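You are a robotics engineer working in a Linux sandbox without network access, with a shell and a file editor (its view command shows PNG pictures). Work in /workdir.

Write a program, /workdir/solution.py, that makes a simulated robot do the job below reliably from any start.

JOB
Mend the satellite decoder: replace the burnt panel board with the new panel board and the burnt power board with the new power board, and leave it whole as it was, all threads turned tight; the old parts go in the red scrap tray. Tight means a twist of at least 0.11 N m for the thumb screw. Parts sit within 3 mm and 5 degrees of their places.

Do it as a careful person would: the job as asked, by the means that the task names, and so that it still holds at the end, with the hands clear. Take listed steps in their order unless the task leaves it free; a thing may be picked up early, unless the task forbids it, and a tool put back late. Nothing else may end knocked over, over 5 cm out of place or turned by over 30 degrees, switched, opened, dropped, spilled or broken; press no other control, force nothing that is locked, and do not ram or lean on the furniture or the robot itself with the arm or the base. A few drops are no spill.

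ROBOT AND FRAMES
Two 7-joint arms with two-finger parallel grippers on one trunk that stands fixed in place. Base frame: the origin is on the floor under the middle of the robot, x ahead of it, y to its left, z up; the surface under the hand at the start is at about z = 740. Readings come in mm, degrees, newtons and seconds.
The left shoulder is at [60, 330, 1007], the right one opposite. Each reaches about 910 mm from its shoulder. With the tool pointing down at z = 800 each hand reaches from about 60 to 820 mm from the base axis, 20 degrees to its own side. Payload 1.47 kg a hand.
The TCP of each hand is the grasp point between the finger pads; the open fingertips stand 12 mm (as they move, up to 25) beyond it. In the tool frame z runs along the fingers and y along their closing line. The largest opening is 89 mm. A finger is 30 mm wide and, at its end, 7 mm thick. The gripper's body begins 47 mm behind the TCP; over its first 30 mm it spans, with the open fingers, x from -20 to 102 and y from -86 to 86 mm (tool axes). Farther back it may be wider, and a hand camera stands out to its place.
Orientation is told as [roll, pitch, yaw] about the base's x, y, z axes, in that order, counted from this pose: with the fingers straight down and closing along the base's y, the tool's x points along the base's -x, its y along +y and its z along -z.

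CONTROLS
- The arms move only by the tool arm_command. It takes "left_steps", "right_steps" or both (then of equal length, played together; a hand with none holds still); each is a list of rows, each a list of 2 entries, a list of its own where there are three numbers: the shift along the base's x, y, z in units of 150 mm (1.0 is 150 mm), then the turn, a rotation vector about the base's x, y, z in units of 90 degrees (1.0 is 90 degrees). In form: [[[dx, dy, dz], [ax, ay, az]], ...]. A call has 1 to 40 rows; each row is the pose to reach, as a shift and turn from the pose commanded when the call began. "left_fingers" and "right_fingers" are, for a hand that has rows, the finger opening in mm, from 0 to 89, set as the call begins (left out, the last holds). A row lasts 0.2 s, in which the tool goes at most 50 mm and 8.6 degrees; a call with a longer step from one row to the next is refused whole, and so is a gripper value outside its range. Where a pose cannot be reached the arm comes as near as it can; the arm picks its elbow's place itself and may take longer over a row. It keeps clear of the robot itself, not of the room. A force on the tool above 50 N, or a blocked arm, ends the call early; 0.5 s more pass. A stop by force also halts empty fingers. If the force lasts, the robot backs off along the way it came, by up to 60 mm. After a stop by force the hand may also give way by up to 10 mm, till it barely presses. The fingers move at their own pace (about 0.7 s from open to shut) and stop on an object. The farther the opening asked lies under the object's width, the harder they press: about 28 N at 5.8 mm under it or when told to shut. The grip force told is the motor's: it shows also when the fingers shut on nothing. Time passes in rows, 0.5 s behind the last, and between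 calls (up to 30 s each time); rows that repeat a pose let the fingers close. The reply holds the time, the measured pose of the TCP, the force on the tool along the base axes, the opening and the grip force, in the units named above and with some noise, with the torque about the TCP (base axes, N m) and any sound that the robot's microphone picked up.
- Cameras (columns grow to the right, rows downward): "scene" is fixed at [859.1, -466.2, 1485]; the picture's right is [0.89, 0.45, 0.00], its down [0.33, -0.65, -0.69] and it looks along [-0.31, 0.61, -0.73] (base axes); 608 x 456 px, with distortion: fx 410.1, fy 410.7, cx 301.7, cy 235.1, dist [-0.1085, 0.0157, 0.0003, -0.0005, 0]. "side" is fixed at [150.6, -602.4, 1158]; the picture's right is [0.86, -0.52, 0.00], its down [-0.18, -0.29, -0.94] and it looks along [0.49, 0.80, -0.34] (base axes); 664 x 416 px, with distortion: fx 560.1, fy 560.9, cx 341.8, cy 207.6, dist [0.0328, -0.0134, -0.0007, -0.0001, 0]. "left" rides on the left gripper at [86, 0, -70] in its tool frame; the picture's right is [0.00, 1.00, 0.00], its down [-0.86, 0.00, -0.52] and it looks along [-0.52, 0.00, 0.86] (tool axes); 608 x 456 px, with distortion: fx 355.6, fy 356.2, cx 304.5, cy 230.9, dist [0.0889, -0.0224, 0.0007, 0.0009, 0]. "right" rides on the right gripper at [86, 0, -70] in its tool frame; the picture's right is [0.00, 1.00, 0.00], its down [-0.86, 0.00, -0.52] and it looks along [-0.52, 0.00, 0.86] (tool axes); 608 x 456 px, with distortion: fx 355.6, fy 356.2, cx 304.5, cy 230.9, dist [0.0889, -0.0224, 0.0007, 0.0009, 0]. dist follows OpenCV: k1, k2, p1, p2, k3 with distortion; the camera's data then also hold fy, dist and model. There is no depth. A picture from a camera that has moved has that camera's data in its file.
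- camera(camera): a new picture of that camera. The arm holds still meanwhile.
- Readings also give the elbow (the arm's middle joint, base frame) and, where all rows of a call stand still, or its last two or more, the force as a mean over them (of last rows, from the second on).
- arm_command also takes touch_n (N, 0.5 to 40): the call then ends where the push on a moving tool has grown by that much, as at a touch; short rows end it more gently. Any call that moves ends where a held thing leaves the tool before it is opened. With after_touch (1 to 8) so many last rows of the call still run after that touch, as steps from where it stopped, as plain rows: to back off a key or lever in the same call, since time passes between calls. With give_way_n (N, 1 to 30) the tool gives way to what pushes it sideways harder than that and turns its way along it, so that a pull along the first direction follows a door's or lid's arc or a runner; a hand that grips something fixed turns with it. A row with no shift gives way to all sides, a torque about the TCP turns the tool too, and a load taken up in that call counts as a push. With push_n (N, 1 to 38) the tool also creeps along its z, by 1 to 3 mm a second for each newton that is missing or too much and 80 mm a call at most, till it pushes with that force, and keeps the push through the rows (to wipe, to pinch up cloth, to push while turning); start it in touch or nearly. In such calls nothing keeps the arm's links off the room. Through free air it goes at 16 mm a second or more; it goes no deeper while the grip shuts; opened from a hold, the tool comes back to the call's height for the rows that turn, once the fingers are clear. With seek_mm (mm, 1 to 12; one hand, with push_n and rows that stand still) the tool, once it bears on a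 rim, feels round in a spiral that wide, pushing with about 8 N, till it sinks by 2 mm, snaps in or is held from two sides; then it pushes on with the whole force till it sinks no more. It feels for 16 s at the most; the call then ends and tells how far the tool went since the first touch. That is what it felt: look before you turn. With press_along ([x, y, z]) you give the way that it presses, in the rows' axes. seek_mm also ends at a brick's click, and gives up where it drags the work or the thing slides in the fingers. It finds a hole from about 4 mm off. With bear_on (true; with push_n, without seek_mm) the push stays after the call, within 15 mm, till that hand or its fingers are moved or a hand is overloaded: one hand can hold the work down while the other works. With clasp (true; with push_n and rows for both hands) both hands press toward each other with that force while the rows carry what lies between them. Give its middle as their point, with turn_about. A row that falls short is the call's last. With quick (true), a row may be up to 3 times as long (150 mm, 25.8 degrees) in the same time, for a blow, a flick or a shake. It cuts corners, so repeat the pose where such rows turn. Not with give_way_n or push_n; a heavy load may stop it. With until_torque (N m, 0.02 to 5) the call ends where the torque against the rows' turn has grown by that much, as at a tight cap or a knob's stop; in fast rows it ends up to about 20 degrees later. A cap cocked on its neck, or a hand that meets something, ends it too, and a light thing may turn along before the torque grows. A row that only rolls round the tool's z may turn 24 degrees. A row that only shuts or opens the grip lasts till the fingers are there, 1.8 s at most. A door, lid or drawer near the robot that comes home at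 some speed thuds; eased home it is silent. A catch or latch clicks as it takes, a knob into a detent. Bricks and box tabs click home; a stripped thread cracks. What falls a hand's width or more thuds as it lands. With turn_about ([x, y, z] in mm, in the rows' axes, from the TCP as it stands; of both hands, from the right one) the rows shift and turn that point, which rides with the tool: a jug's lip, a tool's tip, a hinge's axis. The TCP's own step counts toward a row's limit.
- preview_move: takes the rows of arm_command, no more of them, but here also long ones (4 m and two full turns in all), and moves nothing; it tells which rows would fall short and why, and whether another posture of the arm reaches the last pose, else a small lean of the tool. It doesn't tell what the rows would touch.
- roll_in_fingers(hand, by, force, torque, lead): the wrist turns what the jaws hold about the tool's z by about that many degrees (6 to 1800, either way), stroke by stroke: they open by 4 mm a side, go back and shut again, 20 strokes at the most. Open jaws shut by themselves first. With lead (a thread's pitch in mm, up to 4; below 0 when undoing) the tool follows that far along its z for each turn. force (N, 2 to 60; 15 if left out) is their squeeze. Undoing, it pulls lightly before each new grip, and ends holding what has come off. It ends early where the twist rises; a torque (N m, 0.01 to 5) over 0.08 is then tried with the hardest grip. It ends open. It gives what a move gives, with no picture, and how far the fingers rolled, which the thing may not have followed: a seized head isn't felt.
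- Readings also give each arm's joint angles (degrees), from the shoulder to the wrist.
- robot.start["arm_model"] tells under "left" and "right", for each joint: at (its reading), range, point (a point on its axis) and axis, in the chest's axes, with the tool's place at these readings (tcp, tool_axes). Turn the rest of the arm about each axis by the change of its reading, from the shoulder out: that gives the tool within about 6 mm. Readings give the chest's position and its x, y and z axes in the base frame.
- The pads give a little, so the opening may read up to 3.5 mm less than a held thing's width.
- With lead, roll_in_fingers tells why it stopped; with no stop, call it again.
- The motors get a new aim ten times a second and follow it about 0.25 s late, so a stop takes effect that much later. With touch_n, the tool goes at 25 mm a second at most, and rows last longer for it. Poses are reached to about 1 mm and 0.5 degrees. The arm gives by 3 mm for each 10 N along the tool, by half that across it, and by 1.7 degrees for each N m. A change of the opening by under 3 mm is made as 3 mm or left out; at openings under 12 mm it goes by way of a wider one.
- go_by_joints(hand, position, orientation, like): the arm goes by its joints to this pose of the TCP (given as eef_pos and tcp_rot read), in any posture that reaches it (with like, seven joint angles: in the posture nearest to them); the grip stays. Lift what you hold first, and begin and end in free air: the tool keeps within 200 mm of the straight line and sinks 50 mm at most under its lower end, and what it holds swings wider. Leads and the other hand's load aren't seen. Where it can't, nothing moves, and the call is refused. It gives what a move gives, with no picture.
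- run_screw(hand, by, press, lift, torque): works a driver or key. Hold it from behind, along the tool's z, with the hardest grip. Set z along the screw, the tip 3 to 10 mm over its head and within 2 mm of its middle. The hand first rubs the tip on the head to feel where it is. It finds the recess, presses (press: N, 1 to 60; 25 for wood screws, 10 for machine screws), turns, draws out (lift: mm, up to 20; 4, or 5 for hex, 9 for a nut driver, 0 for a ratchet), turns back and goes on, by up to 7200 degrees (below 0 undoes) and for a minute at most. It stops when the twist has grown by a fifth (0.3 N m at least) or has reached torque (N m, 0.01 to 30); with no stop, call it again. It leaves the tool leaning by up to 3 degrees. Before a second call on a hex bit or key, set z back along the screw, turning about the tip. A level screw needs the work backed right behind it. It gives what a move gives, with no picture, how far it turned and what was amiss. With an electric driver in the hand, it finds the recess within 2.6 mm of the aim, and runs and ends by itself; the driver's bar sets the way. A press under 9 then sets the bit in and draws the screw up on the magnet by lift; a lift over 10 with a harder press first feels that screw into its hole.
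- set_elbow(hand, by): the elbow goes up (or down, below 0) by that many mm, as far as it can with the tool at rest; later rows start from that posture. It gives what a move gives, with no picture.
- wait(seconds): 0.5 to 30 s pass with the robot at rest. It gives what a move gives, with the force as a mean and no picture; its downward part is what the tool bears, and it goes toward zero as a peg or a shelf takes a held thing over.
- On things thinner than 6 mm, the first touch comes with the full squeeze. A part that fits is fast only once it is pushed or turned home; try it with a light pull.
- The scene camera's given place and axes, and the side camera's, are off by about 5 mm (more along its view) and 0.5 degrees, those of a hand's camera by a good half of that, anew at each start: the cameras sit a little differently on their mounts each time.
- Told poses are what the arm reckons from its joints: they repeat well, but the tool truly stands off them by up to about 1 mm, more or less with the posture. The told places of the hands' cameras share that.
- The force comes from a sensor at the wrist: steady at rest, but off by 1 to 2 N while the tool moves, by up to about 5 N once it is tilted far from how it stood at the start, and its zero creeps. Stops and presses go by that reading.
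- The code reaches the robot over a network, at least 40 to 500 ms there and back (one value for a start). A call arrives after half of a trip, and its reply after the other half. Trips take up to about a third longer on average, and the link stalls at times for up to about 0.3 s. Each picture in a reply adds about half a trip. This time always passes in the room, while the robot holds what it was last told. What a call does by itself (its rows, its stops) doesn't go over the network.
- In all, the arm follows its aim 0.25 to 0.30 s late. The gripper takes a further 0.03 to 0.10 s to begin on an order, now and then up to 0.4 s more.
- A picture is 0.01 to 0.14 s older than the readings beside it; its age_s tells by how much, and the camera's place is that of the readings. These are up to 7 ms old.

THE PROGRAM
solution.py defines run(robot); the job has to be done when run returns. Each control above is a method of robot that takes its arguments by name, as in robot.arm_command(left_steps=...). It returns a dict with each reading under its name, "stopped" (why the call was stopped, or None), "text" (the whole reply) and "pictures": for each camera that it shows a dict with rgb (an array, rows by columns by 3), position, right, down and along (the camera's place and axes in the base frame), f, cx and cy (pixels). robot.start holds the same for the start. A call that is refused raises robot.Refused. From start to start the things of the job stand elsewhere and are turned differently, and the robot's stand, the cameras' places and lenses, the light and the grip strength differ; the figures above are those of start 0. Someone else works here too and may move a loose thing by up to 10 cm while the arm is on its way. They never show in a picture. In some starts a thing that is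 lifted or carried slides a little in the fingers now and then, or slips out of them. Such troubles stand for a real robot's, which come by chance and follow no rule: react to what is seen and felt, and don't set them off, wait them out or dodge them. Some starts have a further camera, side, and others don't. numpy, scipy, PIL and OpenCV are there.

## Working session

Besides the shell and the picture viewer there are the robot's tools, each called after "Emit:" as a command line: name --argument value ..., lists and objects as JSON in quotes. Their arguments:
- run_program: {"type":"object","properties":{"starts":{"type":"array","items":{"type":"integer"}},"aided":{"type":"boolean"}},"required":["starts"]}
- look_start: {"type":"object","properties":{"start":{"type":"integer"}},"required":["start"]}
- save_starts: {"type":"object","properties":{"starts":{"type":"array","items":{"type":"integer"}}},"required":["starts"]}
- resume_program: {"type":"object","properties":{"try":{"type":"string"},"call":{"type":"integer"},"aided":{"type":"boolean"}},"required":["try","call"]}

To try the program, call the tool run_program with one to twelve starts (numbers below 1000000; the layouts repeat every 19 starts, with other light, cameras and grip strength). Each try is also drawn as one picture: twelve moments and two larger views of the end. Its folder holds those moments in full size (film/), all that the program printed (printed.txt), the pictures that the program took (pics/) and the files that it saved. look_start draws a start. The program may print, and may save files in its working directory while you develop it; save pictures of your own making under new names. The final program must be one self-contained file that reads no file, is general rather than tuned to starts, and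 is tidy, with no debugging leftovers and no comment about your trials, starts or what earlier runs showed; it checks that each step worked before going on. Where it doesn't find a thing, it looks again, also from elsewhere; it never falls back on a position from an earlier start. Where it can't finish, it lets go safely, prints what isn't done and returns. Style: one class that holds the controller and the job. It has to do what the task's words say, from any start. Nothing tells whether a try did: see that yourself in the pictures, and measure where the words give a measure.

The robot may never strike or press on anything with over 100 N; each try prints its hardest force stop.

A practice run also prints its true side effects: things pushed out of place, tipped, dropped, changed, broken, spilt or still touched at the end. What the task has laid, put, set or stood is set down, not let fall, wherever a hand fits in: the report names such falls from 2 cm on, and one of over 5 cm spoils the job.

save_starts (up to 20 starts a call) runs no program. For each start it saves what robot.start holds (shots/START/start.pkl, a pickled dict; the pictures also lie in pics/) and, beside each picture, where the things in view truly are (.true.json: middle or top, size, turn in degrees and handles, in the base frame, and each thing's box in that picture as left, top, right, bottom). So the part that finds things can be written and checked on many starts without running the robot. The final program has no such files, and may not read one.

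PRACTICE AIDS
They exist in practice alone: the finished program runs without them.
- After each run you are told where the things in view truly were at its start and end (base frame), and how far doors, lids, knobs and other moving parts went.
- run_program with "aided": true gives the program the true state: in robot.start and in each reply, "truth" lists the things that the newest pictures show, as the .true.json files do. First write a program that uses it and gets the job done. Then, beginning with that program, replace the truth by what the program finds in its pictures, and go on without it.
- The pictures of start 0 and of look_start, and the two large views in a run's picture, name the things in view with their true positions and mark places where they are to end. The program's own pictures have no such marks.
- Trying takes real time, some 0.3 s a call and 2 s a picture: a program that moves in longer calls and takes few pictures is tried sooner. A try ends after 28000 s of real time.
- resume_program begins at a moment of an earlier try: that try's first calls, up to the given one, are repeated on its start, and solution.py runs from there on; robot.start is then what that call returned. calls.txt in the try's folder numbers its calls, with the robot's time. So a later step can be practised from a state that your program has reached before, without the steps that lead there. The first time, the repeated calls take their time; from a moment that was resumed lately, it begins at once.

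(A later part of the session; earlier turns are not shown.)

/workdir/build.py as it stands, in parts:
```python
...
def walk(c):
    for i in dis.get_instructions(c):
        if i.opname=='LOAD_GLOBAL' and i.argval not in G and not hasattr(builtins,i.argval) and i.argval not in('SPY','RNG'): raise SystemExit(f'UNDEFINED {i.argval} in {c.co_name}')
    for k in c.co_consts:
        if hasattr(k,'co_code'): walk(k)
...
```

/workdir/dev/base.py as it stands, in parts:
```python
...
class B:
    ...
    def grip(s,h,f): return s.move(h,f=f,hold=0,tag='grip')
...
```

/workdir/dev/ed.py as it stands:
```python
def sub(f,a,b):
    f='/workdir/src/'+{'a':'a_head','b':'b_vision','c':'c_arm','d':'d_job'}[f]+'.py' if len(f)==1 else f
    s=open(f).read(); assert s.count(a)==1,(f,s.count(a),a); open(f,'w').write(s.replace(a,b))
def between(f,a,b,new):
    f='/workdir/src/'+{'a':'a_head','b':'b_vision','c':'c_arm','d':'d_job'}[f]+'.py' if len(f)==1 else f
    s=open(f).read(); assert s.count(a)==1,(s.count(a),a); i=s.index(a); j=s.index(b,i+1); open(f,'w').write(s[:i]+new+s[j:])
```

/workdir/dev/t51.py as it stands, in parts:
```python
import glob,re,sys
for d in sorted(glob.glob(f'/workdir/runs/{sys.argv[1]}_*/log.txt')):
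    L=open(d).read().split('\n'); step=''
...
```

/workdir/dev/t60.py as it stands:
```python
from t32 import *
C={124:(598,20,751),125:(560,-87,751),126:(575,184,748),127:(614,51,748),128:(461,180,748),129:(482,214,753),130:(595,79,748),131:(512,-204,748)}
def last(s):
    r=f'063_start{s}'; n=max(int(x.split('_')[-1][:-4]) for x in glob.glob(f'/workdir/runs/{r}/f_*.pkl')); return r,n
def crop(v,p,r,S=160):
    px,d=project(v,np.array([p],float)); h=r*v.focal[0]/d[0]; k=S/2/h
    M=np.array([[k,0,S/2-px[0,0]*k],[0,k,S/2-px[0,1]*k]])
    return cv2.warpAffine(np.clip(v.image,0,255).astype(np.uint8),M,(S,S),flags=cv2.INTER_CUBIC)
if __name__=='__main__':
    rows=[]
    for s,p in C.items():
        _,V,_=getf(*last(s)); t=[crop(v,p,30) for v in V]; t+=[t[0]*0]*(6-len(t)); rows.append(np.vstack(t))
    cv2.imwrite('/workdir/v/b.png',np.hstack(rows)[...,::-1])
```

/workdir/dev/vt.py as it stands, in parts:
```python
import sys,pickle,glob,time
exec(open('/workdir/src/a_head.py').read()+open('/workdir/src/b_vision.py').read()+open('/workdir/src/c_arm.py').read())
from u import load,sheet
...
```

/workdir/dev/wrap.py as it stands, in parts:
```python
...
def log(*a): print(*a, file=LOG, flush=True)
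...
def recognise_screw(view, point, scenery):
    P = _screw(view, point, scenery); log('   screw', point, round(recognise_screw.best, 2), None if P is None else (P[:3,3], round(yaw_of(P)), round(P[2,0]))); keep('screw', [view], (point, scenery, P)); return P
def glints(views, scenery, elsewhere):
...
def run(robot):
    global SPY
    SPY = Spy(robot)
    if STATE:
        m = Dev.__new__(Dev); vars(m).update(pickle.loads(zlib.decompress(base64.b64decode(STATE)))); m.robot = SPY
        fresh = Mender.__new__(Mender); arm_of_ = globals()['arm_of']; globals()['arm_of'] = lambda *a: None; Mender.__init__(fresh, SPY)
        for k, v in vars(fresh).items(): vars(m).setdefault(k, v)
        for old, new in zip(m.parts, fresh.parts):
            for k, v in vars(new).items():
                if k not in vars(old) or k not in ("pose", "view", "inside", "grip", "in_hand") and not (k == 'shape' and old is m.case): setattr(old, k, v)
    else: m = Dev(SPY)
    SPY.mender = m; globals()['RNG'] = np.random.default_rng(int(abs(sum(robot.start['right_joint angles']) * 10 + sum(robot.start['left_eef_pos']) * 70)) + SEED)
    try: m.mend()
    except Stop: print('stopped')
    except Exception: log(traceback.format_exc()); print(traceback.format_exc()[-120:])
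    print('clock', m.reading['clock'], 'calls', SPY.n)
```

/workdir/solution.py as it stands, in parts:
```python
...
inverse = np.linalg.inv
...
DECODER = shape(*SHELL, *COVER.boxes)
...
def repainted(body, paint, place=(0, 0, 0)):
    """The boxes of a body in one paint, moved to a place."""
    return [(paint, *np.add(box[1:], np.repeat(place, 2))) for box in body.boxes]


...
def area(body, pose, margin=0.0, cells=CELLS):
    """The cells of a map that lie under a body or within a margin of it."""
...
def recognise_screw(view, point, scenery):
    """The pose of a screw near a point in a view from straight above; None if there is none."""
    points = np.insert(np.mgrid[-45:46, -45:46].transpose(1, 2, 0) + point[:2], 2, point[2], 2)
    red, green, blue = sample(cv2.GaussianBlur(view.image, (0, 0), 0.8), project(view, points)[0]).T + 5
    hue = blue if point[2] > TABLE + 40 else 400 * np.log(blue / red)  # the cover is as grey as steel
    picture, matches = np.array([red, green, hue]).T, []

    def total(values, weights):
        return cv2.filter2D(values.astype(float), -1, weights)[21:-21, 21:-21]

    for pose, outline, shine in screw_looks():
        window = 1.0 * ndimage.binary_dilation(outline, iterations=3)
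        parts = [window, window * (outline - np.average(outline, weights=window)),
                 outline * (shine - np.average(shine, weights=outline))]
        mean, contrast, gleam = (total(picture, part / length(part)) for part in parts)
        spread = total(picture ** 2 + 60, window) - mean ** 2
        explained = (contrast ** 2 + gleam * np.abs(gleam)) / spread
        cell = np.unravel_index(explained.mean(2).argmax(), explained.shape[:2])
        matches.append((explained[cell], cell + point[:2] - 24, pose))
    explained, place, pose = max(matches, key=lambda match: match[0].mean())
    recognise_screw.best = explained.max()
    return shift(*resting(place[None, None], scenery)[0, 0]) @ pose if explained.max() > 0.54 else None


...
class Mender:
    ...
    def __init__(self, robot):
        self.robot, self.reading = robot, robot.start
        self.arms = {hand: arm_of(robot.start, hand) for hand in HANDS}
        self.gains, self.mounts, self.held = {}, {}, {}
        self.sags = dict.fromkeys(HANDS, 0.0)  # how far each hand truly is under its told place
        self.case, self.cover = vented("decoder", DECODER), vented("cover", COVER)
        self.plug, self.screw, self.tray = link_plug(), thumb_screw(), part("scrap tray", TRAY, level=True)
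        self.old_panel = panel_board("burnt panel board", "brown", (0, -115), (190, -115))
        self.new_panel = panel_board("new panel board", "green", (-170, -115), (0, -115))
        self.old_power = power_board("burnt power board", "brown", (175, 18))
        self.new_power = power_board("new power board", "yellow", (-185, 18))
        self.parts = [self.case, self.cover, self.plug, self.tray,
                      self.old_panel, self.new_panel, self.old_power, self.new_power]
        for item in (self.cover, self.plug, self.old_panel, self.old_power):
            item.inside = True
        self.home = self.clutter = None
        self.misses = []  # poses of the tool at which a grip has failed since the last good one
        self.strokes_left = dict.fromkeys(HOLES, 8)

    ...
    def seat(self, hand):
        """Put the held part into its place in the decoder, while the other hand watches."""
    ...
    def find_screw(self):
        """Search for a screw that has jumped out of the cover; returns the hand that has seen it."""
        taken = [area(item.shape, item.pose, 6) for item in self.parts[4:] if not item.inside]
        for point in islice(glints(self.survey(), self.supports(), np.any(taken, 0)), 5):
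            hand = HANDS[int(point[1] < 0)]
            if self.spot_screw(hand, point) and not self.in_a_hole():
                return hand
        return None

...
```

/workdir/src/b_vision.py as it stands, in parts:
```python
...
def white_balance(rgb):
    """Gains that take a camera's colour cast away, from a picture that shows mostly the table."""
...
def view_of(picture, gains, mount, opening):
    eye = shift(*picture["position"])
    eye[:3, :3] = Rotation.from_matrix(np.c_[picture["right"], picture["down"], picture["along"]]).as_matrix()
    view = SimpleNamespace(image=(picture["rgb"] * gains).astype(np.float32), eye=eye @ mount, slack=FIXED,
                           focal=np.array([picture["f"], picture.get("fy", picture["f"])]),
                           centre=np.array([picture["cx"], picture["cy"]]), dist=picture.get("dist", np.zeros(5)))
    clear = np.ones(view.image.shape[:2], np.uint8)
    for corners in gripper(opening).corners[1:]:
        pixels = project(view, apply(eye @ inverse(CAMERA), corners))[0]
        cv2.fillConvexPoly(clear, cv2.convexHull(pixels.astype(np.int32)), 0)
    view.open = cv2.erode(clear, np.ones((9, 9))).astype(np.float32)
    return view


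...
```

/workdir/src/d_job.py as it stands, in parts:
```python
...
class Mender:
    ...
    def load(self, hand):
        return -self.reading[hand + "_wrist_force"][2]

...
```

Emit:
resume_program --try "064_start136" --call 301 --aided true

```text
start 136: the program ran to its end; ended at 1331 s after 236 calls; force stops 0; side effects: none; picture: runs/070_start136/film.png
truly, at the start (base frame, mm): decoder base middle [556.0, -96.0, 763.0], turned -20.0 degrees; new power board middle [669.0, 104.0, 752.0], turned -152.0 degrees; new panel board middle [554.0, 94.0, 744.0], turned -135.0 degrees; vented cover middle [557.0, -96.0, 774.0], turned -20.0 degrees; thumb screw middle [484.0, -9.0, 789.0], turned -20.0 degrees; thumb screw middle [668.0, -75.0, 789.0], turned -20.0 degrees; red scrap tray top [700.0, -360.0, 744.0], turned -90.0 degrees
truly, at the end (base frame, mm): decoder base middle [556.0, -96.0, 763.0], turned -20.0 degrees; new power board middle [510.0, -62.0, 766.0], turned -19.0 degrees; new panel board middle [539.0, -144.0, 765.0], turned -20.0 degrees; vented cover middle [556.0, -96.0, 774.0], turned -20.0 degrees; thumb screw middle [668.0, -75.0, 789.0], turned -29.0 degrees; thumb screw middle [483.0, -9.0, 789.0], turned -28.0 degrees; burnt panel board middle [651.0, -340.0, 748.0], turned -91.0 degrees; burnt power board middle [699.0, -339.0, 756.0], turned -90.0 degrees; red scrap tray top [700.0, -360.0, 744.0], turned -90.0 degrees; scrap tray middle [700.0, -360.0, 754.0], turned -90.0 degrees
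The decoder is mended.
clock 1330.4 calls 537
```

```bash
cd /workdir && grep -E '!!!!!|=====|   screw' runs/070_start136/log.txt | cut -c1-170; python build.py dev resume=051_start103:321 troubles=8
```

```text
===== tighten thumb screw 1 301
   screw [453.1  14.9 801.4] 0.29 None
   screw [ 564. -186.  748.] 0.88 (array([ 560., -183.,  748.]), 10, 0)
   screw [ 500.  -250.   749.3] 0.85 (array([ 501., -249.,  748.]), 85, 0)
===== tighten thumb screw 2 362
   screw [ 453.2 -178.9  800.8] 0.38 None
   screw [411.  -24.  794.7] 0.82 (array([412. , -23. , 794.7]), -20, 0)
!!!!! 381 RuntimeError('the screw has to be laid down and gripped anew')
===== draw the hands clear 381
===== tighten thumb screw 2 388
   screw [ 453.4 -178.8  801. ] 0.36 None
   screw [ 435. -267.  748.] 0.91 (array([ 433., -267.,  748.]), -15, 0)
!!!!! 408 RuntimeError('the right hand has no proper hold of the thumb screw')
===== draw the hands clear 408
===== tighten thumb screw 2 412
   screw [ 453.3 -179.   801. ] 0.26 None
   screw [ 480. -234.  748.] 0.86 (array([ 478., -234.,  748.]), 50, 0)
   screw [ 500.  -250.   749.3] 0.88 (array([ 500., -248.,  748.]), 90, 0)
!!!!! 445 RuntimeError('stopped in row 5 (right hand): the held thing left the tool; the commanded pose is now the measured one')
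===== draw the hands clear 445
===== tighten thumb screw 2 448
   screw [ 453.7 -178.8  801. ] 0.35 None
   screw [ 501. -318.  748.] 0.9 (array([ 499., -313.,  748.]), -80, 0)
   screw [ 423.  -249.   749.3] 0.83 (array([ 424., -247.,  748.]), 85, 0)
===== put the decoder back where it stood 510
===== draw the hands clear 534
```

Emit:
resume_program --try "051_start103" --call 321 --aided true

```text
start 103: the program ran to its end; ended at 912 s after 91 calls; force stops 0; side effects: none; picture: runs/071_start103/film.png
truly, at the start (base frame, mm): decoder base middle [621.0, 140.0, 763.0], turned -124.0 degrees; new power board middle [423.0, 183.0, 752.0], turned 113.0 degrees; new panel board middle [679.0, 433.0, 744.0], turned 68.0 degrees; vented cover middle [622.0, 140.0, 774.0], turned -124.0 degrees; thumb screw middle [724.0, 190.0, 789.0], turned -124.0 degrees; thumb screw middle [615.0, 27.0, 789.0], turned -124.0 degrees; red scrap tray top [650.0, -210.0, 744.0], turned -90.0 degrees; scrap tray middle [650.0, -210.0, 754.0], turned -90.0 degrees
truly, at the end (base frame, mm): decoder base middle [621.0, 142.0, 763.0], turned -124.0 degrees; new power board middle [665.0, 178.0, 766.0], turned -124.0 degrees; new panel board middle [578.0, 170.0, 765.0], turned -124.0 degrees; vented cover middle [622.0, 141.0, 774.0], turned -124.0 degrees; thumb screw middle [723.0, 190.0, 789.0], turned -127.0 degrees; thumb screw middle [613.0, 28.0, 789.0], turned 169.0 degrees; burnt panel board middle [603.0, -191.0, 748.0], turned -88.0 degrees; burnt power board middle [649.0, -261.0, 756.0], turned 0.0 degrees; red scrap tray top [650.0, -210.0, 744.0], turned -90.0 degrees; control board middle [390.0, -595.0, 756.0], turned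 -90.0 degrees; scrap tray middle [650.0, -210.0, 754.0], turned -90.0 degrees; fence unit panel middle [565.0, -650.0, 766.0], turned -90.0 degrees
The decoder is mended.
clock 911.7 calls 412
```

```bash
cd /workdir && grep -E '!!!!!|=====|   screw' runs/071_start103/log.txt | cut -c1-170; python build.py dev resume=060_start118:281 troubles=8
```

```text
===== tighten thumb screw 2 321
   screw [ 507.2 -117.2  802. ] 0.24 None
   screw [ 486. -246.  748.] 0.88 (array([ 486., -246.,  748.]), -5, 0)
   screw [ 500.  -250.   749.3] 0.82 (array([ 494., -257.,  748.]), 85, 0)
===== put the decoder back where it stood 385
===== draw the hands clear 409
```

Emit:
resume_program --try "060_start118" --call 281 --aided true

```text
start 118: the program ran to its end; ended at 1084 s after 122 calls; force stops 0; side effects: none; picture: runs/072_start118/film.png
truly, at the start (base frame, mm): decoder base middle [546.0, 47.0, 763.0], turned -111.0 degrees; new power board middle [423.0, 366.0, 752.0], turned -24.0 degrees; new panel board middle [647.0, 348.0, 744.0], turned 20.0 degrees; vented cover middle [547.0, 46.0, 774.0], turned -111.0 degrees; thumb screw middle [635.0, 118.0, 789.0], turned -111.0 degrees; thumb screw middle [565.0, -65.0, 789.0], turned -111.0 degrees; red scrap tray top [700.0, -210.0, 744.0], turned -90.0 degrees; scrap tray middle [700.0, -210.0, 754.0], turned -90.0 degrees
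truly, at the end (base frame, mm): decoder base middle [547.0, 49.0, 763.0], turned -111.0 degrees; new power board middle [582.0, 94.0, 766.0], turned -111.0 degrees; new panel board middle [499.0, 67.0, 765.0], turned -111.0 degrees; vented cover middle [548.0, 49.0, 774.0], turned -111.0 degrees; thumb screw middle [636.0, 120.0, 789.0], turned 86.0 degrees; thumb screw middle [565.0, -63.0, 789.0], turned -106.0 degrees; burnt panel board middle [650.0, -189.0, 748.0], turned -91.0 degrees; burnt power board middle [699.0, -190.0, 756.0], turned 90.0 degrees; red scrap tray top [700.0, -210.0, 744.0], turned -90.0 degrees; control board middle [440.0, -595.0, 756.0], turned -90.0 degrees
The decoder is mended.
clock 1084.1 calls 403
```

```bash
cd /workdir && grep -E '!!!!!|=====|   screw' runs/072_start118/log.txt | cut -c1-170
```

```text
===== tighten thumb screw 1 281
   screw [513.2 114.7 801. ] 0.75 (array([494.2, 117.7, 795. ]), 5, 0)
   screw [498. 117. 795.] 0.76 (array([495., 116., 795.]), 5, 0)
   screw [462.  249.  749.3] 0.87 (array([466., 245., 748.]), -90, 0)
===== tighten thumb screw 2 352
   screw [509.6 -80.2 800.4] 1.0 (array([508.6, -80.2, 792.4]), 0, 1)
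===== put the decoder back where it stood 375
===== draw the hands clear 400
```

```bash
cd /workdir && rm -rf src_072 && cp -r src src_072 && awk 'length>120{print FILENAME": "FNR": "length": "$0}' src/*.py; python build.py final; python -m pyflakes solution.py 2>&1 | head; python - <<'E'
import re,ast
s=open('/workdir/solution.py').read(); t=ast.parse(s)
names=[n.name for n in ast.walk(t) if isinstance(n,ast.FunctionDef)]+[x.id for n in t.body if isinstance(n,ast.Assign) for x in ast.walk(n.targets[0]) if isinstance(x,ast.Name)]
print([n for n in names if len(re.findall(r'\b'+n+r'\b',s))<2])
E
W=150 dev/lg 070_start136 436 446 'swing|look>|rise'; cat build.py
```

```text
src/b_vision.py: 236: 121:         brighter, bluer = (tone - cv2.morphologyEx(cv2.morphologyEx(tone, cv2.MORPH_CLOSE, small), cv2.MORPH_OPEN, large)
src/d_job.py: 308: 122:         hidden = [box for other in self.parts if other.inside for box in repainted(other.shape, "any", other.seat[:3, 3])]
src/d_job.py: 486: 121:         taken = ndimage.binary_opening(self.clutter & ~area(DECODER, self.home, 15) & ~area(DECODER, self.case.pose, 15))
src/d_job.py: 561: 123:         top = next((grip for grip in item.grips[:6] if ((inverse(edges.pose) @ grip.pose)[0, ::3] < (0, -43)).all()), None)
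python3.13: No module named pyflakes
['__init__']
436 t1063 let_go>set_fingers r 499.7 -264.6 768.2 | 0 15 -90 F -0.3 -0.1 0.0 Tz -0.01 w 27.4 0 q 9 -108 
 T thumb screw [(500, -243, 748, 0, 90), (452, 18, 789, -98, 0)]
 screw [ 500. -250. 749.3] 0.88 (array([ 500., -248., 748.]), 90, 0)
442 t1073 take_screw>move r 499.6 -265.7 795.5 | 0 65 -90 F -0.3 0.2 -0.2 Tz -0.06 w 26.2 0 q 2 -152 
443 t1076 take_screw>feel r 499.8 -266.0 764.8 | 0 65 -90 F -0.4 0.3 -0.4 Tz -0.07 w 26.2 0 q 3 -155 
444 t1077 take_hold>set_fingers r 499.7 -265.9 764.8 | 0 65 -90 F -0.4 0.2 -0.2 Tz -0.07 w 15.6 28 q 3 -155 
 T thumb screw [(501, -323, 747, -89, 68), (452, 18, 789, -98, 0)]
!!!!! 445 RuntimeError('stopped in row 5 (right hand): the held thing left the tool; the commanded pose is now the measured one')
===== draw the hands clear 445
446 t1080 clear_hands>set_fingers l 472.8 392.2 1106.6 | 0 18 45 F -0.3 -1.1 0.0 Tz -0.03 w 88.9 0 q -3 -149 
 T thumb screw [(500, -319, 748, -171, 90), (452, 18, 789, -98, 0)]
"""build.py final | dev [troubles=N] [last=K] [resume=RUN:CALL]"""
import sys,glob,base64,pickle,zlib
src=''.join(open(f).read() for f in sorted(glob.glob('/workdir/src/*.py')))
if sys.argv[1]=='dev':
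    o=dict(a.split('=') for a in sys.argv[2:]); st=None; first=0
    if 'resume' in o:
        r,first=o['resume'].split(':'); s=pickle.loads(zlib.decompress(open(f'/workdir/runs/{r}/state_{first}.pkl','rb').read()))
        for p in s['parts']: p.view=None
        s['reading']={k:v for k,v in s['reading'].items() if k not in('pictures','truth')}
        st=base64.b64encode(zlib.compress(pickle.dumps(s))).decode()
    src+=f"\nTROUBLES, LAST, FIRST = {o.get('troubles',99)}, {o.get('last')}, {first}\nSTATE = {st!r}\nSEED = {o.get('seed',0)}\nDROPS = { {k.split(':')[0]:int(k.split(':')[1]) for k in o.get('drop','').split(',') if k} }\n"+open('/workdir/dev/wrap.py').read()
    if 'extra' in o: src+=open(o['extra']).read()
import dis,builtins
code=compile(src,'solution.py','exec'); G={}; import os; cwd=os.getcwd(); os.chdir('/tmp'); exec(code,G); os.chdir(cwd)
def walk(c):
    for i in dis.get_instructions(c):
        if i.opname=='LOAD_GLOBAL' and i.argval not in G and not hasattr(builtins,i.argval) and i.argval not in('SPY','RNG'): raise SystemExit(f'UNDEFINED {i.argval} in {c.co_name}')
    for k in c.co_consts:
        if hasattr(k,'co_code'): walk(k)
walk(code); import re
for n in set(re.findall(r'self\.(\w+)\(',src)):
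    if not hasattr(G['Mender'],n): raise SystemExit('UNDEFINED self.'+n)
pass; open('/workdir/solution.py','w').write(src)
```

```bash
cd /workdir && cat > /tmp/e.py <<'E'
from ed import *
sub('b','''        brighter, bluer = (tone - cv2.morphologyEx(cv2.morphologyEx(tone, cv2.MORPH_CLOSE, small), cv2.MORPH_OPEN, large)
                           for tone in (np.log(blue), cool - warm))
''','''        tones = np.dstack([np.log(blue), cool - warm])
        ground = cv2.morphologyEx(cv2.morphologyEx(tones, cv2.MORPH_CLOSE, small), cv2.MORPH_OPEN, large)
        brighter, bluer = np.moveaxis(tones - ground, 2, 0)
''')
sub('b','''    recognise_screw.best = explained.max()
''','')
sub('d','''        hidden = [box for other in self.parts if other.inside for box in repainted(other.shape, "any", other.seat[:3, 3])]
''','''        hidden = [box for other in self.parts if other.inside
                  for box in repainted(other.shape, "any", other.seat[:3, 3])]
''')
sub('d','''        taken = ndimage.binary_opening(self.clutter & ~area(DECODER, self.home, 15) & ~area(DECODER, self.case.pose, 15))
''','''        vacated = area(DECODER, self.home, 15) | area(DECODER, self.case.pose, 15)
        taken = ndimage.binary_opening(self.clutter & ~vacated)
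''')
sub('d','''        top = next((grip for grip in item.grips[:6] if ((inverse(edges.pose) @ grip.pose)[0, ::3] < (0, -43)).all()), None)
''','''        top = next((grip for grip in item.grips[:6]  # one that leaves room between the two hands
                    if ((inverse(edges.pose) @ grip.pose)[0, ::3] < (0, -43)).all()), None)
''')
sub('d','''        self.parts = [self.case, self.cover, self.plug, self.tray,
                      self.old_panel, self.new_panel, self.old_power, self.new_power]
''','''        self.boards = [self.old_panel, self.new_panel, self.old_power, self.new_power]
        self.parts = [self.case, self.cover, self.plug, self.tray, *self.boards]
''')
sub('d','''[area(item.shape, item.pose, 6) for item in self.parts[4:] if not item.inside]''','''[area(board.shape, board.pose, 6) for board in self.boards if not board.inside]''')
E
PYTHONPATH=$PYTHONPATH:/workdir/dev python /tmp/e.py && sed -i 's/round(recognise_screw.best, 2), //' dev/wrap.py && sed -i 's/        for old, new in zip(m.parts, fresh.parts):/        m.boards = m.parts[4:]\n&/' dev/wrap.py && python build.py final && awk 'length>120' solution.py; cd dev; python t65.py '068_*' | tail -5
```

```text
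068_start130 94 [(546.0, 75.0, 748.0, 98.0, 90)] [0] 34
068_start130 118 [(561.0, 143.0, 748.0, 156.0, 90)] [0] 35
068_start130 215 [(482.0, 63.0, 794.0, -154.0, 90)] [1] 36
068_start130 358 [(486.0, 62.0, 794.0, -143.0, 90)] [1] 35
068_start133 94 [(460.0, -104.0, 794.0, 178.0, 90)] [1] 31
```

Emit:
run_program --starts '[144,145,146,147,148,149,150,151,152,153,154,155]'

```text
start 144: the program ran to its end; ended at 959 s after 353 calls; force stops 0; side effects: none; picture: runs/073_start144/film.png
truly, at the start (base frame, mm): decoder base middle [567.0, 87.0, 763.0], turned -63.0 degrees; new power board middle [471.0, 303.0, 752.0], turned 156.0 degrees; new panel board middle [627.0, 281.0, 744.0], turned 9.0 degrees; vented cover middle [567.0, 87.0, 774.0], turned -63.0 degrees; thumb screw middle [574.0, 200.0, 789.0], turned -63.0 degrees; thumb screw middle [662.0, 26.0, 789.0], turned -63.0 degrees; red scrap tray top [700.0, -210.0, 744.0], turned -90.0 degrees; scrap tray middle [700.0, -210.0, 754.0], turned -90.0 degrees
truly, at the end (base frame, mm): decoder base middle [567.0, 87.0, 763.0], turned -63.0 degrees; new power board middle [558.0, 143.0, 766.0], turned -63.0 degrees; new panel board middle [522.0, 63.0, 765.0], turned -63.0 degrees; vented cover middle [568.0, 88.0, 774.0], turned -63.0 degrees; thumb screw middle [574.0, 200.0, 789.0], turned -63.0 degrees; thumb screw middle [663.0, 26.0, 789.0], turned -54.0 degrees; burnt panel board middle [654.0, -190.0, 748.0], turned -89.0 degrees; burnt power board middle [729.0, -230.0, 756.0], turned 90.0 degrees; red scrap tray top [700.0, -210.0, 744.0], turned -90.0 degrees; control board middle [440.0, -595.0, 756.0], turned -90.0 degrees
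The decoder is mended.

start 145: the program ran to its end; ended at 907 s after 361 calls; force stops 0; side effects: none; picture: runs/073_start145/film.png
truly, at the start (base frame, mm): decoder base middle [656.0, 67.0, 763.0], turned -81.0 degrees; new power board middle [724.0, 311.0, 752.0], turned -109.0 degrees; new panel board middle [630.0, 521.0, 744.0], turned 80.0 degrees; vented cover middle [657.0, 67.0, 774.0], turned -81.0 degrees; thumb screw middle [698.0, 173.0, 789.0], turned -81.0 degrees; thumb screw middle [728.0, -21.0, 789.0], turned -81.0 degrees; red scrap tray top [700.0, -210.0, 744.0], turned -90.0 degrees; scrap tray middle [700.0, -210.0, 754.0], turned -90.0 degrees
truly, at the end (base frame, mm): decoder base middle [640.0, 62.0, 763.0], turned -81.0 degrees; new power board middle [648.0, 119.0, 766.0], turned -81.0 degrees; new panel board middle [589.0, 54.0, 765.0], turned -81.0 degrees; vented cover middle [641.0, 63.0, 774.0], turned -81.0 degrees; thumb screw middle [681.0, 168.0, 789.0], turned -79.0 degrees; thumb screw middle [712.0, -25.0, 789.0], turned -76.0 degrees; burnt panel board middle [656.0, -190.0, 748.0], turned -90.0 degrees; burnt power board middle [730.0, -261.0, 756.0], turned 90.0 degrees; red scrap tray top [700.0, -210.0, 744.0], turned -90.0 degrees; control board middle [440.0, -595.0, 756.0], turned -90.0 degrees
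The decoder is mended.

start 146: the program ran to its end; ended at 888 s after 365 calls; force stops 0; side effects: none; picture: runs/073_start146/film.png
truly, at the start (base frame, mm): decoder base middle [563.0, 54.0, 763.0], turned -135.0 degrees; new power board middle [641.0, 292.0, 752.0], turned -7.0 degrees; new panel board middle [591.0, 509.0, 744.0], turned -121.0 degrees; vented cover middle [563.0, 54.0, 774.0], turned -135.0 degrees; thumb screw middle [673.0, 84.0, 789.0], turned -135.0 degrees; thumb screw middle [535.0, -56.0, 789.0], turned -135.0 degrees; red scrap tray top [650.0, -210.0, 744.0], turned -90.0 degrees; scrap tray middle [650.0, -210.0, 754.0], turned -90.0 degrees
truly, at the end (base frame, mm): decoder base middle [566.0, 55.0, 763.0], turned -135.0 degrees; new power board middle [616.0, 82.0, 766.0], turned -135.0 degrees; new panel board middle [529.0, 91.0, 765.0], turned -135.0 degrees; vented cover middle [566.0, 54.0, 774.0], turned -135.0 degrees; thumb screw middle [675.0, 84.0, 789.0], turned -128.0 degrees; thumb screw middle [537.0, -55.0, 789.0], turned -127.0 degrees; burnt panel board middle [605.0, -192.0, 750.0], turned -94.0 degrees; burnt power board middle [649.0, -263.0, 758.0], turned 0.0 degrees; red scrap tray top [650.0, -210.0, 744.0], turned -90.0 degrees; control board middle [390.0, -595.0, 756.0], turned -90.0 degrees; scrap tray middle [650.0, -210.0, 754.0], turned -90.0 degrees; fence unit panel middle [565.0, -650.0, 766.0], turned -90.0 degrees
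The decoder is mended.

start 147: the program ran to its end; ended at 944 s after 376 calls; force stops 0; side effects: none; picture: runs/073_start147/film.png
truly, at the start (base frame, mm): decoder base middle [575.0, 34.0, 763.0], turned -76.0 degrees; new power board middle [506.0, 463.0, 752.0], turned 149.0 degrees; new panel board middle [366.0, 250.0, 744.0], turned 64.0 degrees; vented cover middle [576.0, 34.0, 774.0], turned -76.0 degrees; thumb screw middle [607.0, 143.0, 789.0], turned -76.0 degrees; thumb screw middle [655.0, -47.0, 789.0], turned -76.0 degrees; red scrap tray top [650.0, -260.0, 744.0], turned -90.0 degrees; scrap tray middle [650.0, -260.0, 754.0], turned -90.0 degrees
truly, at the end (base frame, mm): decoder base middle [574.0, 34.0, 763.0], turned -75.0 degrees; new power board middle [576.0, 91.0, 766.0], turned -75.0 degrees; new panel board middle [524.0, 21.0, 765.0], turned -75.0 degrees; vented cover middle [575.0, 34.0, 774.0], turned -76.0 degrees; thumb screw middle [605.0, 143.0, 789.0], turned -73.0 degrees; thumb screw middle [654.0, -46.0, 789.0], turned -69.0 degrees; burnt panel board middle [602.0, -284.0, 748.0], turned -92.0 degrees; burnt power board middle [650.0, -213.0, 756.0], turned 0.0 degrees; red scrap tray top [650.0, -260.0, 744.0], turned -90.0 degrees; scrap tray middle [650.0, -260.0, 754.0], turned -90.0 degrees; control board middle [390.0, -645.0, 756.0], turned -90.0 degrees
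Trying to fit the new power board: the left hand has no proper hold of the new power board
The decoder is mended.

start 148: the program ran to its end; ended at 1000 s after 380 calls; force stops 0; side effects: none; picture: runs/073_start148/film.png
truly, at the start (base frame, mm): decoder base middle [588.0, 8.0, 763.0], turned -85.0 degrees; new power board middle [644.0, 185.0, 752.0], turned 11.0 degrees; new panel board middle [493.0, 323.0, 748.0], turned -170.0 degrees; vented cover middle [589.0, 9.0, 774.0], turned -85.0 degrees; thumb screw middle [638.0, 111.0, 789.0], turned -85.0 degrees; thumb screw middle [654.0, -85.0, 789.0], turned -85.0 degrees; red scrap tray top [650.0, -260.0, 744.0], turned -90.0 degrees; scrap tray middle [650.0, -260.0, 754.0], turned -90.0 degrees
truly, at the end (base frame, mm): decoder base middle [587.0, 9.0, 763.0], turned -85.0 degrees; new power board middle [599.0, 65.0, 766.0], turned -85.0 degrees; new panel board middle [536.0, 4.0, 765.0], turned -85.0 degrees; vented cover middle [589.0, 9.0, 774.0], turned -85.0 degrees; thumb screw middle [636.0, 111.0, 789.0], turned -84.0 degrees; thumb screw middle [653.0, -84.0, 789.0], turned -80.0 degrees; burnt panel board middle [650.0, -239.0, 748.0], turned -90.0 degrees; burnt power board middle [650.0, -310.0, 759.0], turned 0.0 degrees; red scrap tray top [650.0, -260.0, 744.0], turned -90.0 degrees; scrap tray middle [650.0, -260.0, 754.0], turned -90.0 degrees; control board middle [390.0, -645.0, 756.0], turned -90.0 degrees
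Trying to put the burnt panel board in the tray: the right hand has no proper hold of the burnt panel board
The decoder is mended.

start 149: the program ran to its end; ended at 1114 s after 438 calls; force stops 0; side effects: none; picture: runs/073_start149/film.png
truly, at the start (base frame, mm): decoder base middle [627.0, 30.0, 763.0], turned -75.0 degrees; new power board middle [650.0, 356.0, 752.0], turned 173.0 degrees; new panel board middle [604.0, 240.0, 744.0], turned 137.0 degrees; vented cover middle [628.0, 30.0, 774.0], turned -75.0 degrees; thumb screw middle [657.0, 139.0, 789.0], turned -75.0 degrees; thumb screw middle [709.0, -50.0, 789.0], turned -75.0 degrees; red scrap tray top [650.0, -260.0, 744.0], turned -90.0 degrees; scrap tray middle [650.0, -260.0, 754.0], turned -90.0 degrees
truly, at the end (base frame, mm): decoder base middle [626.0, 30.0, 763.0], turned -74.0 degrees; new power board middle [628.0, 87.0, 766.0], turned -74.0 degrees; new panel board middle [577.0, 16.0, 765.0], turned -74.0 degrees; vented cover middle [627.0, 30.0, 774.0], turned -74.0 degrees; thumb screw middle [655.0, 140.0, 789.0], turned -71.0 degrees; thumb screw middle [708.0, -49.0, 789.0], turned -71.0 degrees; burnt panel board middle [607.0, -282.0, 748.0], turned -92.0 degrees; burnt power board middle [680.0, -241.0, 756.0], turned -90.0 degrees; red scrap tray top [650.0, -260.0, 744.0], turned -90.0 degrees; scrap tray middle [650.0, -260.0, 754.0], turned -90.0 degrees; control board middle [390.0, -645.0, 756.0], turned -90.0 degrees
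Trying to fit the new panel board: the left hand has no proper hold of the new panel board
Trying to fit the new panel board: stopped in row 5 (left hand): the held thing left the tool; the commanded pose is now the measured one
Trying to fit the new panel board: the right hand has no proper hold of the new panel board
The decoder is mended.

start 150: the program ran to its end; ended at 828 s after 351 calls; force stops 0; side effects: none; picture: runs/073_start150/film.png
truly, at the start (base frame, mm): decoder base middle [629.0, -37.0, 763.0], turned -53.0 degrees; new power board middle [715.0, 180.0, 752.0], turned -44.0 degrees; new panel board middle [450.0, 311.0, 744.0], turned -37.0 degrees; vented cover middle [630.0, -36.0, 774.0], turned -53.0 degrees; thumb screw middle [617.0, 76.0, 789.0], turned -53.0 degrees; thumb screw middle [734.0, -81.0, 789.0], turned -53.0 degrees; red scrap tray top [750.0, -310.0, 744.0], turned -90.0 degrees; scrap tray middle [750.0, -310.0, 754.0], turned -90.0 degrees
truly, at the end (base frame, mm): decoder base middle [630.0, -38.0, 763.0], turned -53.0 degrees; new power board middle [610.0, 16.0, 766.0], turned -53.0 degrees; new panel board middle [589.0, -69.0, 765.0], turned -53.0 degrees; vented cover middle [631.0, -37.0, 774.0], turned -53.0 degrees; thumb screw middle [617.0, 75.0, 789.0], turned -49.0 degrees; thumb screw middle [735.0, -81.0, 789.0], turned -47.0 degrees; burnt panel board middle [702.0, -329.0, 748.0], turned -91.0 degrees; burnt power board middle [751.0, -289.0, 756.0], turned -90.0 degrees; red scrap tray top [750.0, -310.0, 744.0], turned -90.0 degrees
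The decoder is mended.

start 151: the program ran to its end; ended at 848 s after 358 calls; force stops 0; side effects: none; picture: runs/073_start151/film.png
truly, at the start (base frame, mm): decoder base middle [581.0, -36.0, 763.0], turned -39.0 degrees; new power board middle [688.0, 138.0, 752.0], turned -179.0 degrees; new panel board middle [500.0, 295.0, 744.0], turned 134.0 degrees; vented cover middle [581.0, -36.0, 774.0], turned -39.0 degrees; thumb screw middle [541.0, 70.0, 789.0], turned -39.0 degrees; thumb screw middle [693.0, -53.0, 789.0], turned -39.0 degrees; red scrap tray top [750.0, -360.0, 744.0], turned -90.0 degrees
truly, at the end (base frame, mm): decoder base middle [582.0, -37.0, 763.0], turned -39.0 degrees; new power board middle [551.0, 10.0, 766.0], turned -39.0 degrees; new panel board middle [550.0, -77.0, 765.0], turned -39.0 degrees; vented cover middle [583.0, -36.0, 774.0], turned -39.0 degrees; thumb screw middle [542.0, 69.0, 789.0], turned -35.0 degrees; thumb screw middle [695.0, -54.0, 789.0], turned -27.0 degrees; burnt panel board middle [709.0, -340.0, 748.0], turned -92.0 degrees; burnt power board middle [753.0, -339.0, 756.0], turned -90.0 degrees; red scrap tray top [750.0, -360.0, 744.0], turned -90.0 degrees
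The decoder is mended.

start 152: the program ran to its end; ended at 987 s after 396 calls; force stops 0; side effects: none; picture: runs/073_start152/film.png
truly, at the start (base frame, mm): decoder base middle [669.0, 196.0, 763.0], turned -86.0 degrees; new power board middle [433.0, 212.0, 752.0], turned 124.0 degrees; new panel board middle [549.0, 445.0, 744.0], turned 152.0 degrees; vented cover middle [670.0, 196.0, 774.0], turned -86.0 degrees; thumb screw middle [721.0, 297.0, 789.0], turned -86.0 degrees; thumb screw middle [733.0, 102.0, 789.0], turned -86.0 degrees; red scrap tray top [653.0, -124.0, 744.0], turned -168.0 degrees; scrap tray middle [653.0, -124.0, 754.0], turned -168.0 degrees; decoder leaflet middle [901.0, 86.0, 873.0], turned -83.0 degrees
truly, at the end (base frame, mm): decoder base middle [669.0, 196.0, 763.0], turned -86.0 degrees; new power board middle [683.0, 251.0, 766.0], turned -87.0 degrees; new panel board middle [618.0, 193.0, 765.0], turned -86.0 degrees; vented cover middle [671.0, 197.0, 774.0], turned -86.0 degrees; thumb screw middle [720.0, 297.0, 789.0], turned -83.0 degrees; thumb screw middle [733.0, 102.0, 789.0], turned -81.0 degrees; burnt panel board middle [676.0, -138.0, 748.0], turned 10.0 degrees; burnt power board middle [667.0, -91.0, 756.0], turned 12.0 degrees; red scrap tray top [653.0, -124.0, 744.0], turned -168.0 degrees
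The decoder is mended.

start 153: the program ran to its end; ended at 838 s after 357 calls; force stops 0; side effects: none; picture: runs/073_start153/film.png
truly, at the start (base frame, mm): decoder base middle [468.0, 36.0, 763.0], turned -84.0 degrees; new power board middle [624.0, 410.0, 752.0], turned -3.0 degrees; new panel board middle [628.0, 250.0, 744.0], turned -86.0 degrees; vented cover middle [468.0, 36.0, 774.0], turned -84.0 degrees; thumb screw middle [514.0, 139.0, 789.0], turned -84.0 degrees; thumb screw middle [535.0, -55.0, 789.0], turned -84.0 degrees; red scrap tray top [650.0, -260.0, 744.0], turned -90.0 degrees; scrap tray middle [650.0, -260.0, 754.0], turned -90.0 degrees
truly, at the end (base frame, mm): decoder base middle [468.0, 36.0, 763.0], turned -83.0 degrees; new power board middle [478.0, 92.0, 766.0], turned -83.0 degrees; new panel board middle [417.0, 29.0, 765.0], turned -83.0 degrees; vented cover middle [469.0, 36.0, 774.0], turned -84.0 degrees; thumb screw middle [513.0, 140.0, 789.0], turned -79.0 degrees; thumb screw middle [537.0, -55.0, 789.0], turned -80.0 degrees; burnt panel board middle [601.0, -283.0, 748.0], turned -91.0 degrees; burnt power board middle [651.0, -213.0, 756.0], turned 0.0 degrees; red scrap tray top [650.0, -260.0, 744.0], turned -90.0 degrees; scrap tray middle [650.0, -260.0, 754.0], turned -90.0 degrees; control board middle [390.0, -645.0, 756.0], turned -90.0 degrees
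The decoder is mended.

start 154: the program ran to its end; ended at 1020 s after 347 calls; force stops 0; side effects: none; picture: runs/073_start154/film.png
truly, at the start (base frame, mm): decoder base middle [513.0, 69.0, 763.0], turned -108.0 degrees; new power board middle [703.0, 297.0, 752.0], turned -31.0 degrees; new panel board middle [699.0, 139.0, 744.0], turned -148.0 degrees; vented cover middle [513.0, 69.0, 774.0], turned -108.0 degrees; thumb screw middle [598.0, 144.0, 789.0], turned -108.0 degrees; thumb screw middle [537.0, -42.0, 789.0], turned -108.0 degrees; red scrap tray top [650.0, -260.0, 744.0], turned -90.0 degrees
truly, at the end (base frame, mm): decoder base middle [512.0, 69.0, 763.0], turned -108.0 degrees; new power board middle [544.0, 116.0, 766.0], turned -108.0 degrees; new panel board middle [463.0, 84.0, 765.0], turned -108.0 degrees; vented cover middle [513.0, 69.0, 774.0], turned -108.0 degrees; thumb screw middle [596.0, 145.0, 789.0], turned -107.0 degrees; thumb screw middle [537.0, -42.0, 789.0], turned -104.0 degrees; burnt panel board middle [604.0, -240.0, 748.0], turned -89.0 degrees; burnt power board middle [650.0, -312.0, 756.0], turned 0.0 degrees; red scrap tray top [650.0, -260.0, 744.0], turned -90.0 degrees; scrap tray middle [650.0, -260.0, 754.0], turned -90.0 degrees; control board middle [390.0, -645.0, 756.0], turned -90.0 degrees
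The decoder is mended.

start 155: the program ran to its end; ended at 947 s after 390 calls; force stops 0; side effects: none; picture: runs/073_start155/film.png
truly, at the start (base frame, mm): decoder base middle [556.0, -96.0, 763.0], turned -20.0 degrees; new power board middle [669.0, 104.0, 752.0], turned -152.0 degrees; new panel board middle [554.0, 94.0, 744.0], turned -135.0 degrees; vented cover middle [557.0, -96.0, 774.0], turned -20.0 degrees; thumb screw middle [484.0, -9.0, 789.0], turned -20.0 degrees; thumb screw middle [668.0, -75.0, 789.0], turned -20.0 degrees; red scrap tray top [700.0, -360.0, 744.0], turned -90.0 degrees; scrap tray middle [700.0, -360.0, 754.0], turned -90.0 degrees; decoder leaflet middle [842.0, 68.0, 873.0], turned -89.0 degrees
truly, at the end (base frame, mm): decoder base middle [556.0, -97.0, 763.0], turned -20.0 degrees; new power board middle [509.0, -63.0, 766.0], turned -19.0 degrees; new panel board middle [539.0, -146.0, 765.0], turned -19.0 degrees; vented cover middle [557.0, -96.0, 774.0], turned -20.0 degrees; thumb screw middle [483.0, -10.0, 789.0], turned -16.0 degrees; thumb screw middle [667.0, -76.0, 789.0], turned -14.0 degrees; burnt panel board middle [650.0, -340.0, 748.0], turned -91.0 degrees; burnt power board middle [699.0, -339.0, 756.0], turned -90.0 degrees; red scrap tray top [700.0, -360.0, 744.0], turned -90.0 degrees; scrap tray middle [700.0, -360.0, 754.0], turned -90.0 degrees
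Trying to fit the new panel board: something is in the way of the fingers at the new panel board
Trying to put the burnt power board in the tray: stopped in row 3 (right hand): the held thing left the tool; the commanded pose is now the measured one
The decoder is mended.
```

```bash
cd /workdir && rm -rf src_073 && cp -r src src_073 && cp solution.py src_073/solution_073.txt && ls runs/073_start149 && ls runs/073_start149/pics | wc -l && tail -45 runs/073_start149/calls.txt | cut -c1-200 | head -24; grep -il crack runs/073_*/calls.txt runs/06*/log.txt runs/07*/log.txt; grep -h 'roll ' runs/072_start118/log.txt | cut -c1-330
```

```text
calls.txt
film
film.png
pics
printed.txt
solution.py
206
394 977.0 s camera
395 979.0 s arm_command
396 981.5 s arm_command
397 986.6 s arm_command
398 991.3 s arm_command
399 995.9 s arm_command
400 1000.5 s arm_command
401 1005.4 s arm_command
402 1010.1 s arm_command
403 1015.1 s arm_command
404 1019.9 s arm_command
405 1024.5 s arm_command
406 1029.1 s arm_command
407 1033.8 s arm_command
408 1038.4 s arm_command
409 1042.9 s arm_command
410 1054.2 s roll_in_fingers
411 1062.7 s roll_in_fingers
412 1064.1 s arm_command
413 1071.4 s go_by_joints
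414 1073.0 s go_by_joints
415 1073.3 s camera
416 1075.4 s go_by_joints
417 1075.7 s camera
351 t912 tighten><genexpr>>roll r 513.1 114.9 814.6 | 0 0 -108 F -0.5 0.5 0.7 Tz 0.0 w 24.4 0 q -19 -36 the twist at the wrist rose to the torque asked for fingers rolled: 37.0 strokes: 2
352 t921 action>tighten>roll r 512.5 115.5 815.0 | 0 0 -168 F -0.5 0.2 0.5 Tz 0.0 w 24.8 0 q -10 28  fingers rolled: 60.0 strokes: 1
374 t1018 tighten><genexpr>>roll r 508.9 -77.8 814.9 | 0 0 86 F -0.8 0.0 0.6 Tz 0.01 w 24.4 0 q -44 105 the twist at the wrist rose to the torque asked for fingers rolled: 1.0 strokes: 2
375 t1026 action>tighten>roll r 509.0 -78.1 814.8 | 0 0 26 F -0.6 -0.1 0.6 Tz 0.0 w 24.4 0 q -41 166  fingers rolled: 60.0 strokes: 1
```

View /workdir/runs/073_start149/film.png

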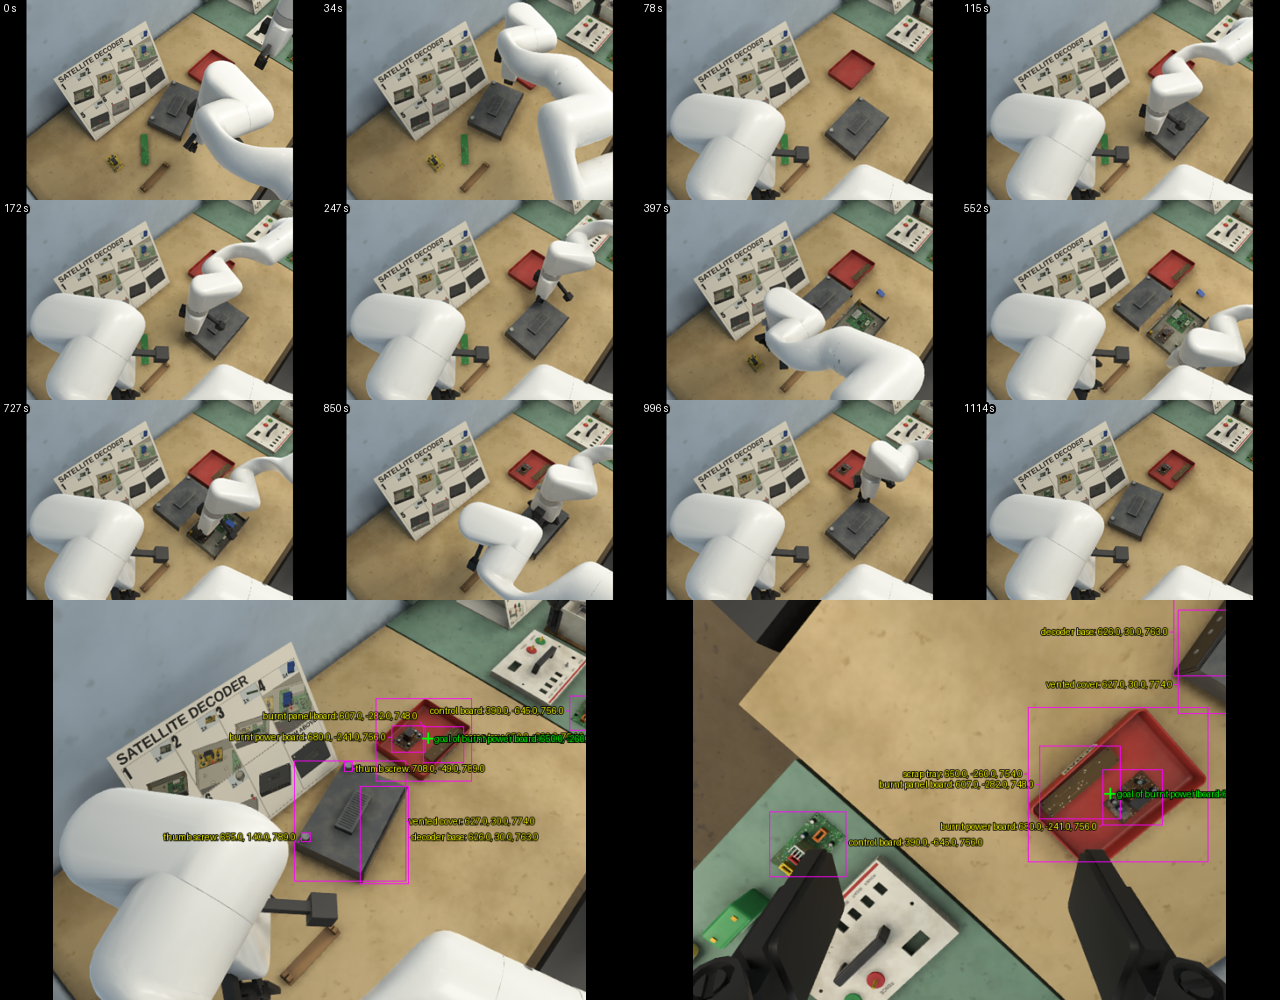

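```bash
cd /workdir; ls runs/073_start149/pics | grep png | tail -40 | tr '\n' ' '; grep -h 'tighten>roll' runs/0[56]*_start*/log.txt | sed 's/.* q [-0-9]* [-0-9]* //' | sed 's/rolled: [0-9.]*//' | sort | uniq -c; grep -h 'genexpr>>roll' runs/0[56]*_start*/log.txt | sed 's/.* q [-0-9]* [-0-9]* //' | sed 's/rolled: [0-9.]*//' | sort | uniq -c
```

```text
325_left.png 327_right.png 328_left.png 334_right.png 335_left.png 339_right.png 341_right.png 350_right.png 356_right.png 359_left.png 361_left.png 370_left.png 371_right.png 373_left.png 374_right.png 378_left.png 379_right.png 382_right.png 384_right.png 387_right.png 394_right.png 395_left.png 397_right.png 398_left.png 400_right.png 401_left.png 404_right.png 405_left.png 416_right.png 417_left.png 421_right.png 423_right.png 446_right.png 448_right.png 471_left.png 473_left.png 476_right.png 478_right.png 480_left.png 491_left.png      43  fingers  strokes: 1
      8  fingers  strokes: 2
     10  fingers  strokes: 3
     17 the twist at the wrist rose to the torque asked for fingers  strokes: 2
      1  fingers  strokes: 5
     77 the twist at the wrist rose to the torque asked for fingers  strokes: 2
      1 the twist at the wrist rose to the torque asked for fingers  strokes: 6
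```

```bash
cd /workdir && cat > dev/inside.py <<'E'
import sys,glob,json,cv2,numpy as np
sys.path.insert(0,'/workdir')
exec(open('/workdir/src/a_head.py').read()+open('/workdir/src/b_vision.py').read())
T=[]
for d in sorted(glob.glob(f'/workdir/runs/{sys.argv[1]}_*')):
    F=sorted(glob.glob(d+'/pics/*_right.png'),key=lambda f:int(f.split('/')[-1].split('_')[0])); g=white_balance(cv2.imread(F[1])[...,::-1]); best=None
    for f in F[::-1]:
        im=cv2.GaussianBlur(cv2.imread(f)[...,::-1]*g,(0,0),1)+2; r,gr,b=np.moveaxis(im,2,0); w,c=np.log(r/gr),np.log(b/gr)
        j=json.load(open(f[:-3]+'json')); blue=ndimage.binary_opening((c>.3)&(w<-.15),iterations=2)
        if blue.sum()<250 or j['position'][2]<1000: continue
        L=ndimage.label(blue)[0]; y,x=map(int,ndimage.center_of_mass(L==np.bincount(L.ravel(),L.ravel()>0).argmax()))
        P=np.pad(cv2.imread(f),((200,200),(200,200),(0,0)))[y+20:y+380,x+20:x+380]; best=cv2.resize(P,(300,300),interpolation=cv2.INTER_AREA); cv2.putText(best,d[-3:]+' '+f.split('/')[-1],(3,14),0,.5,(255,255,255)); break
    T.append(best if best is not None else np.zeros((300,300,3),np.uint8))
while len(T)%4: T.append(T[0]*0)
cv2.imwrite('/workdir/v/inside.png',np.vstack([np.hstack(T[i:i+4]) for i in range(0,len(T),4)]))
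E
python dev/inside.py 073 && echo ok
```

```text
ok
```

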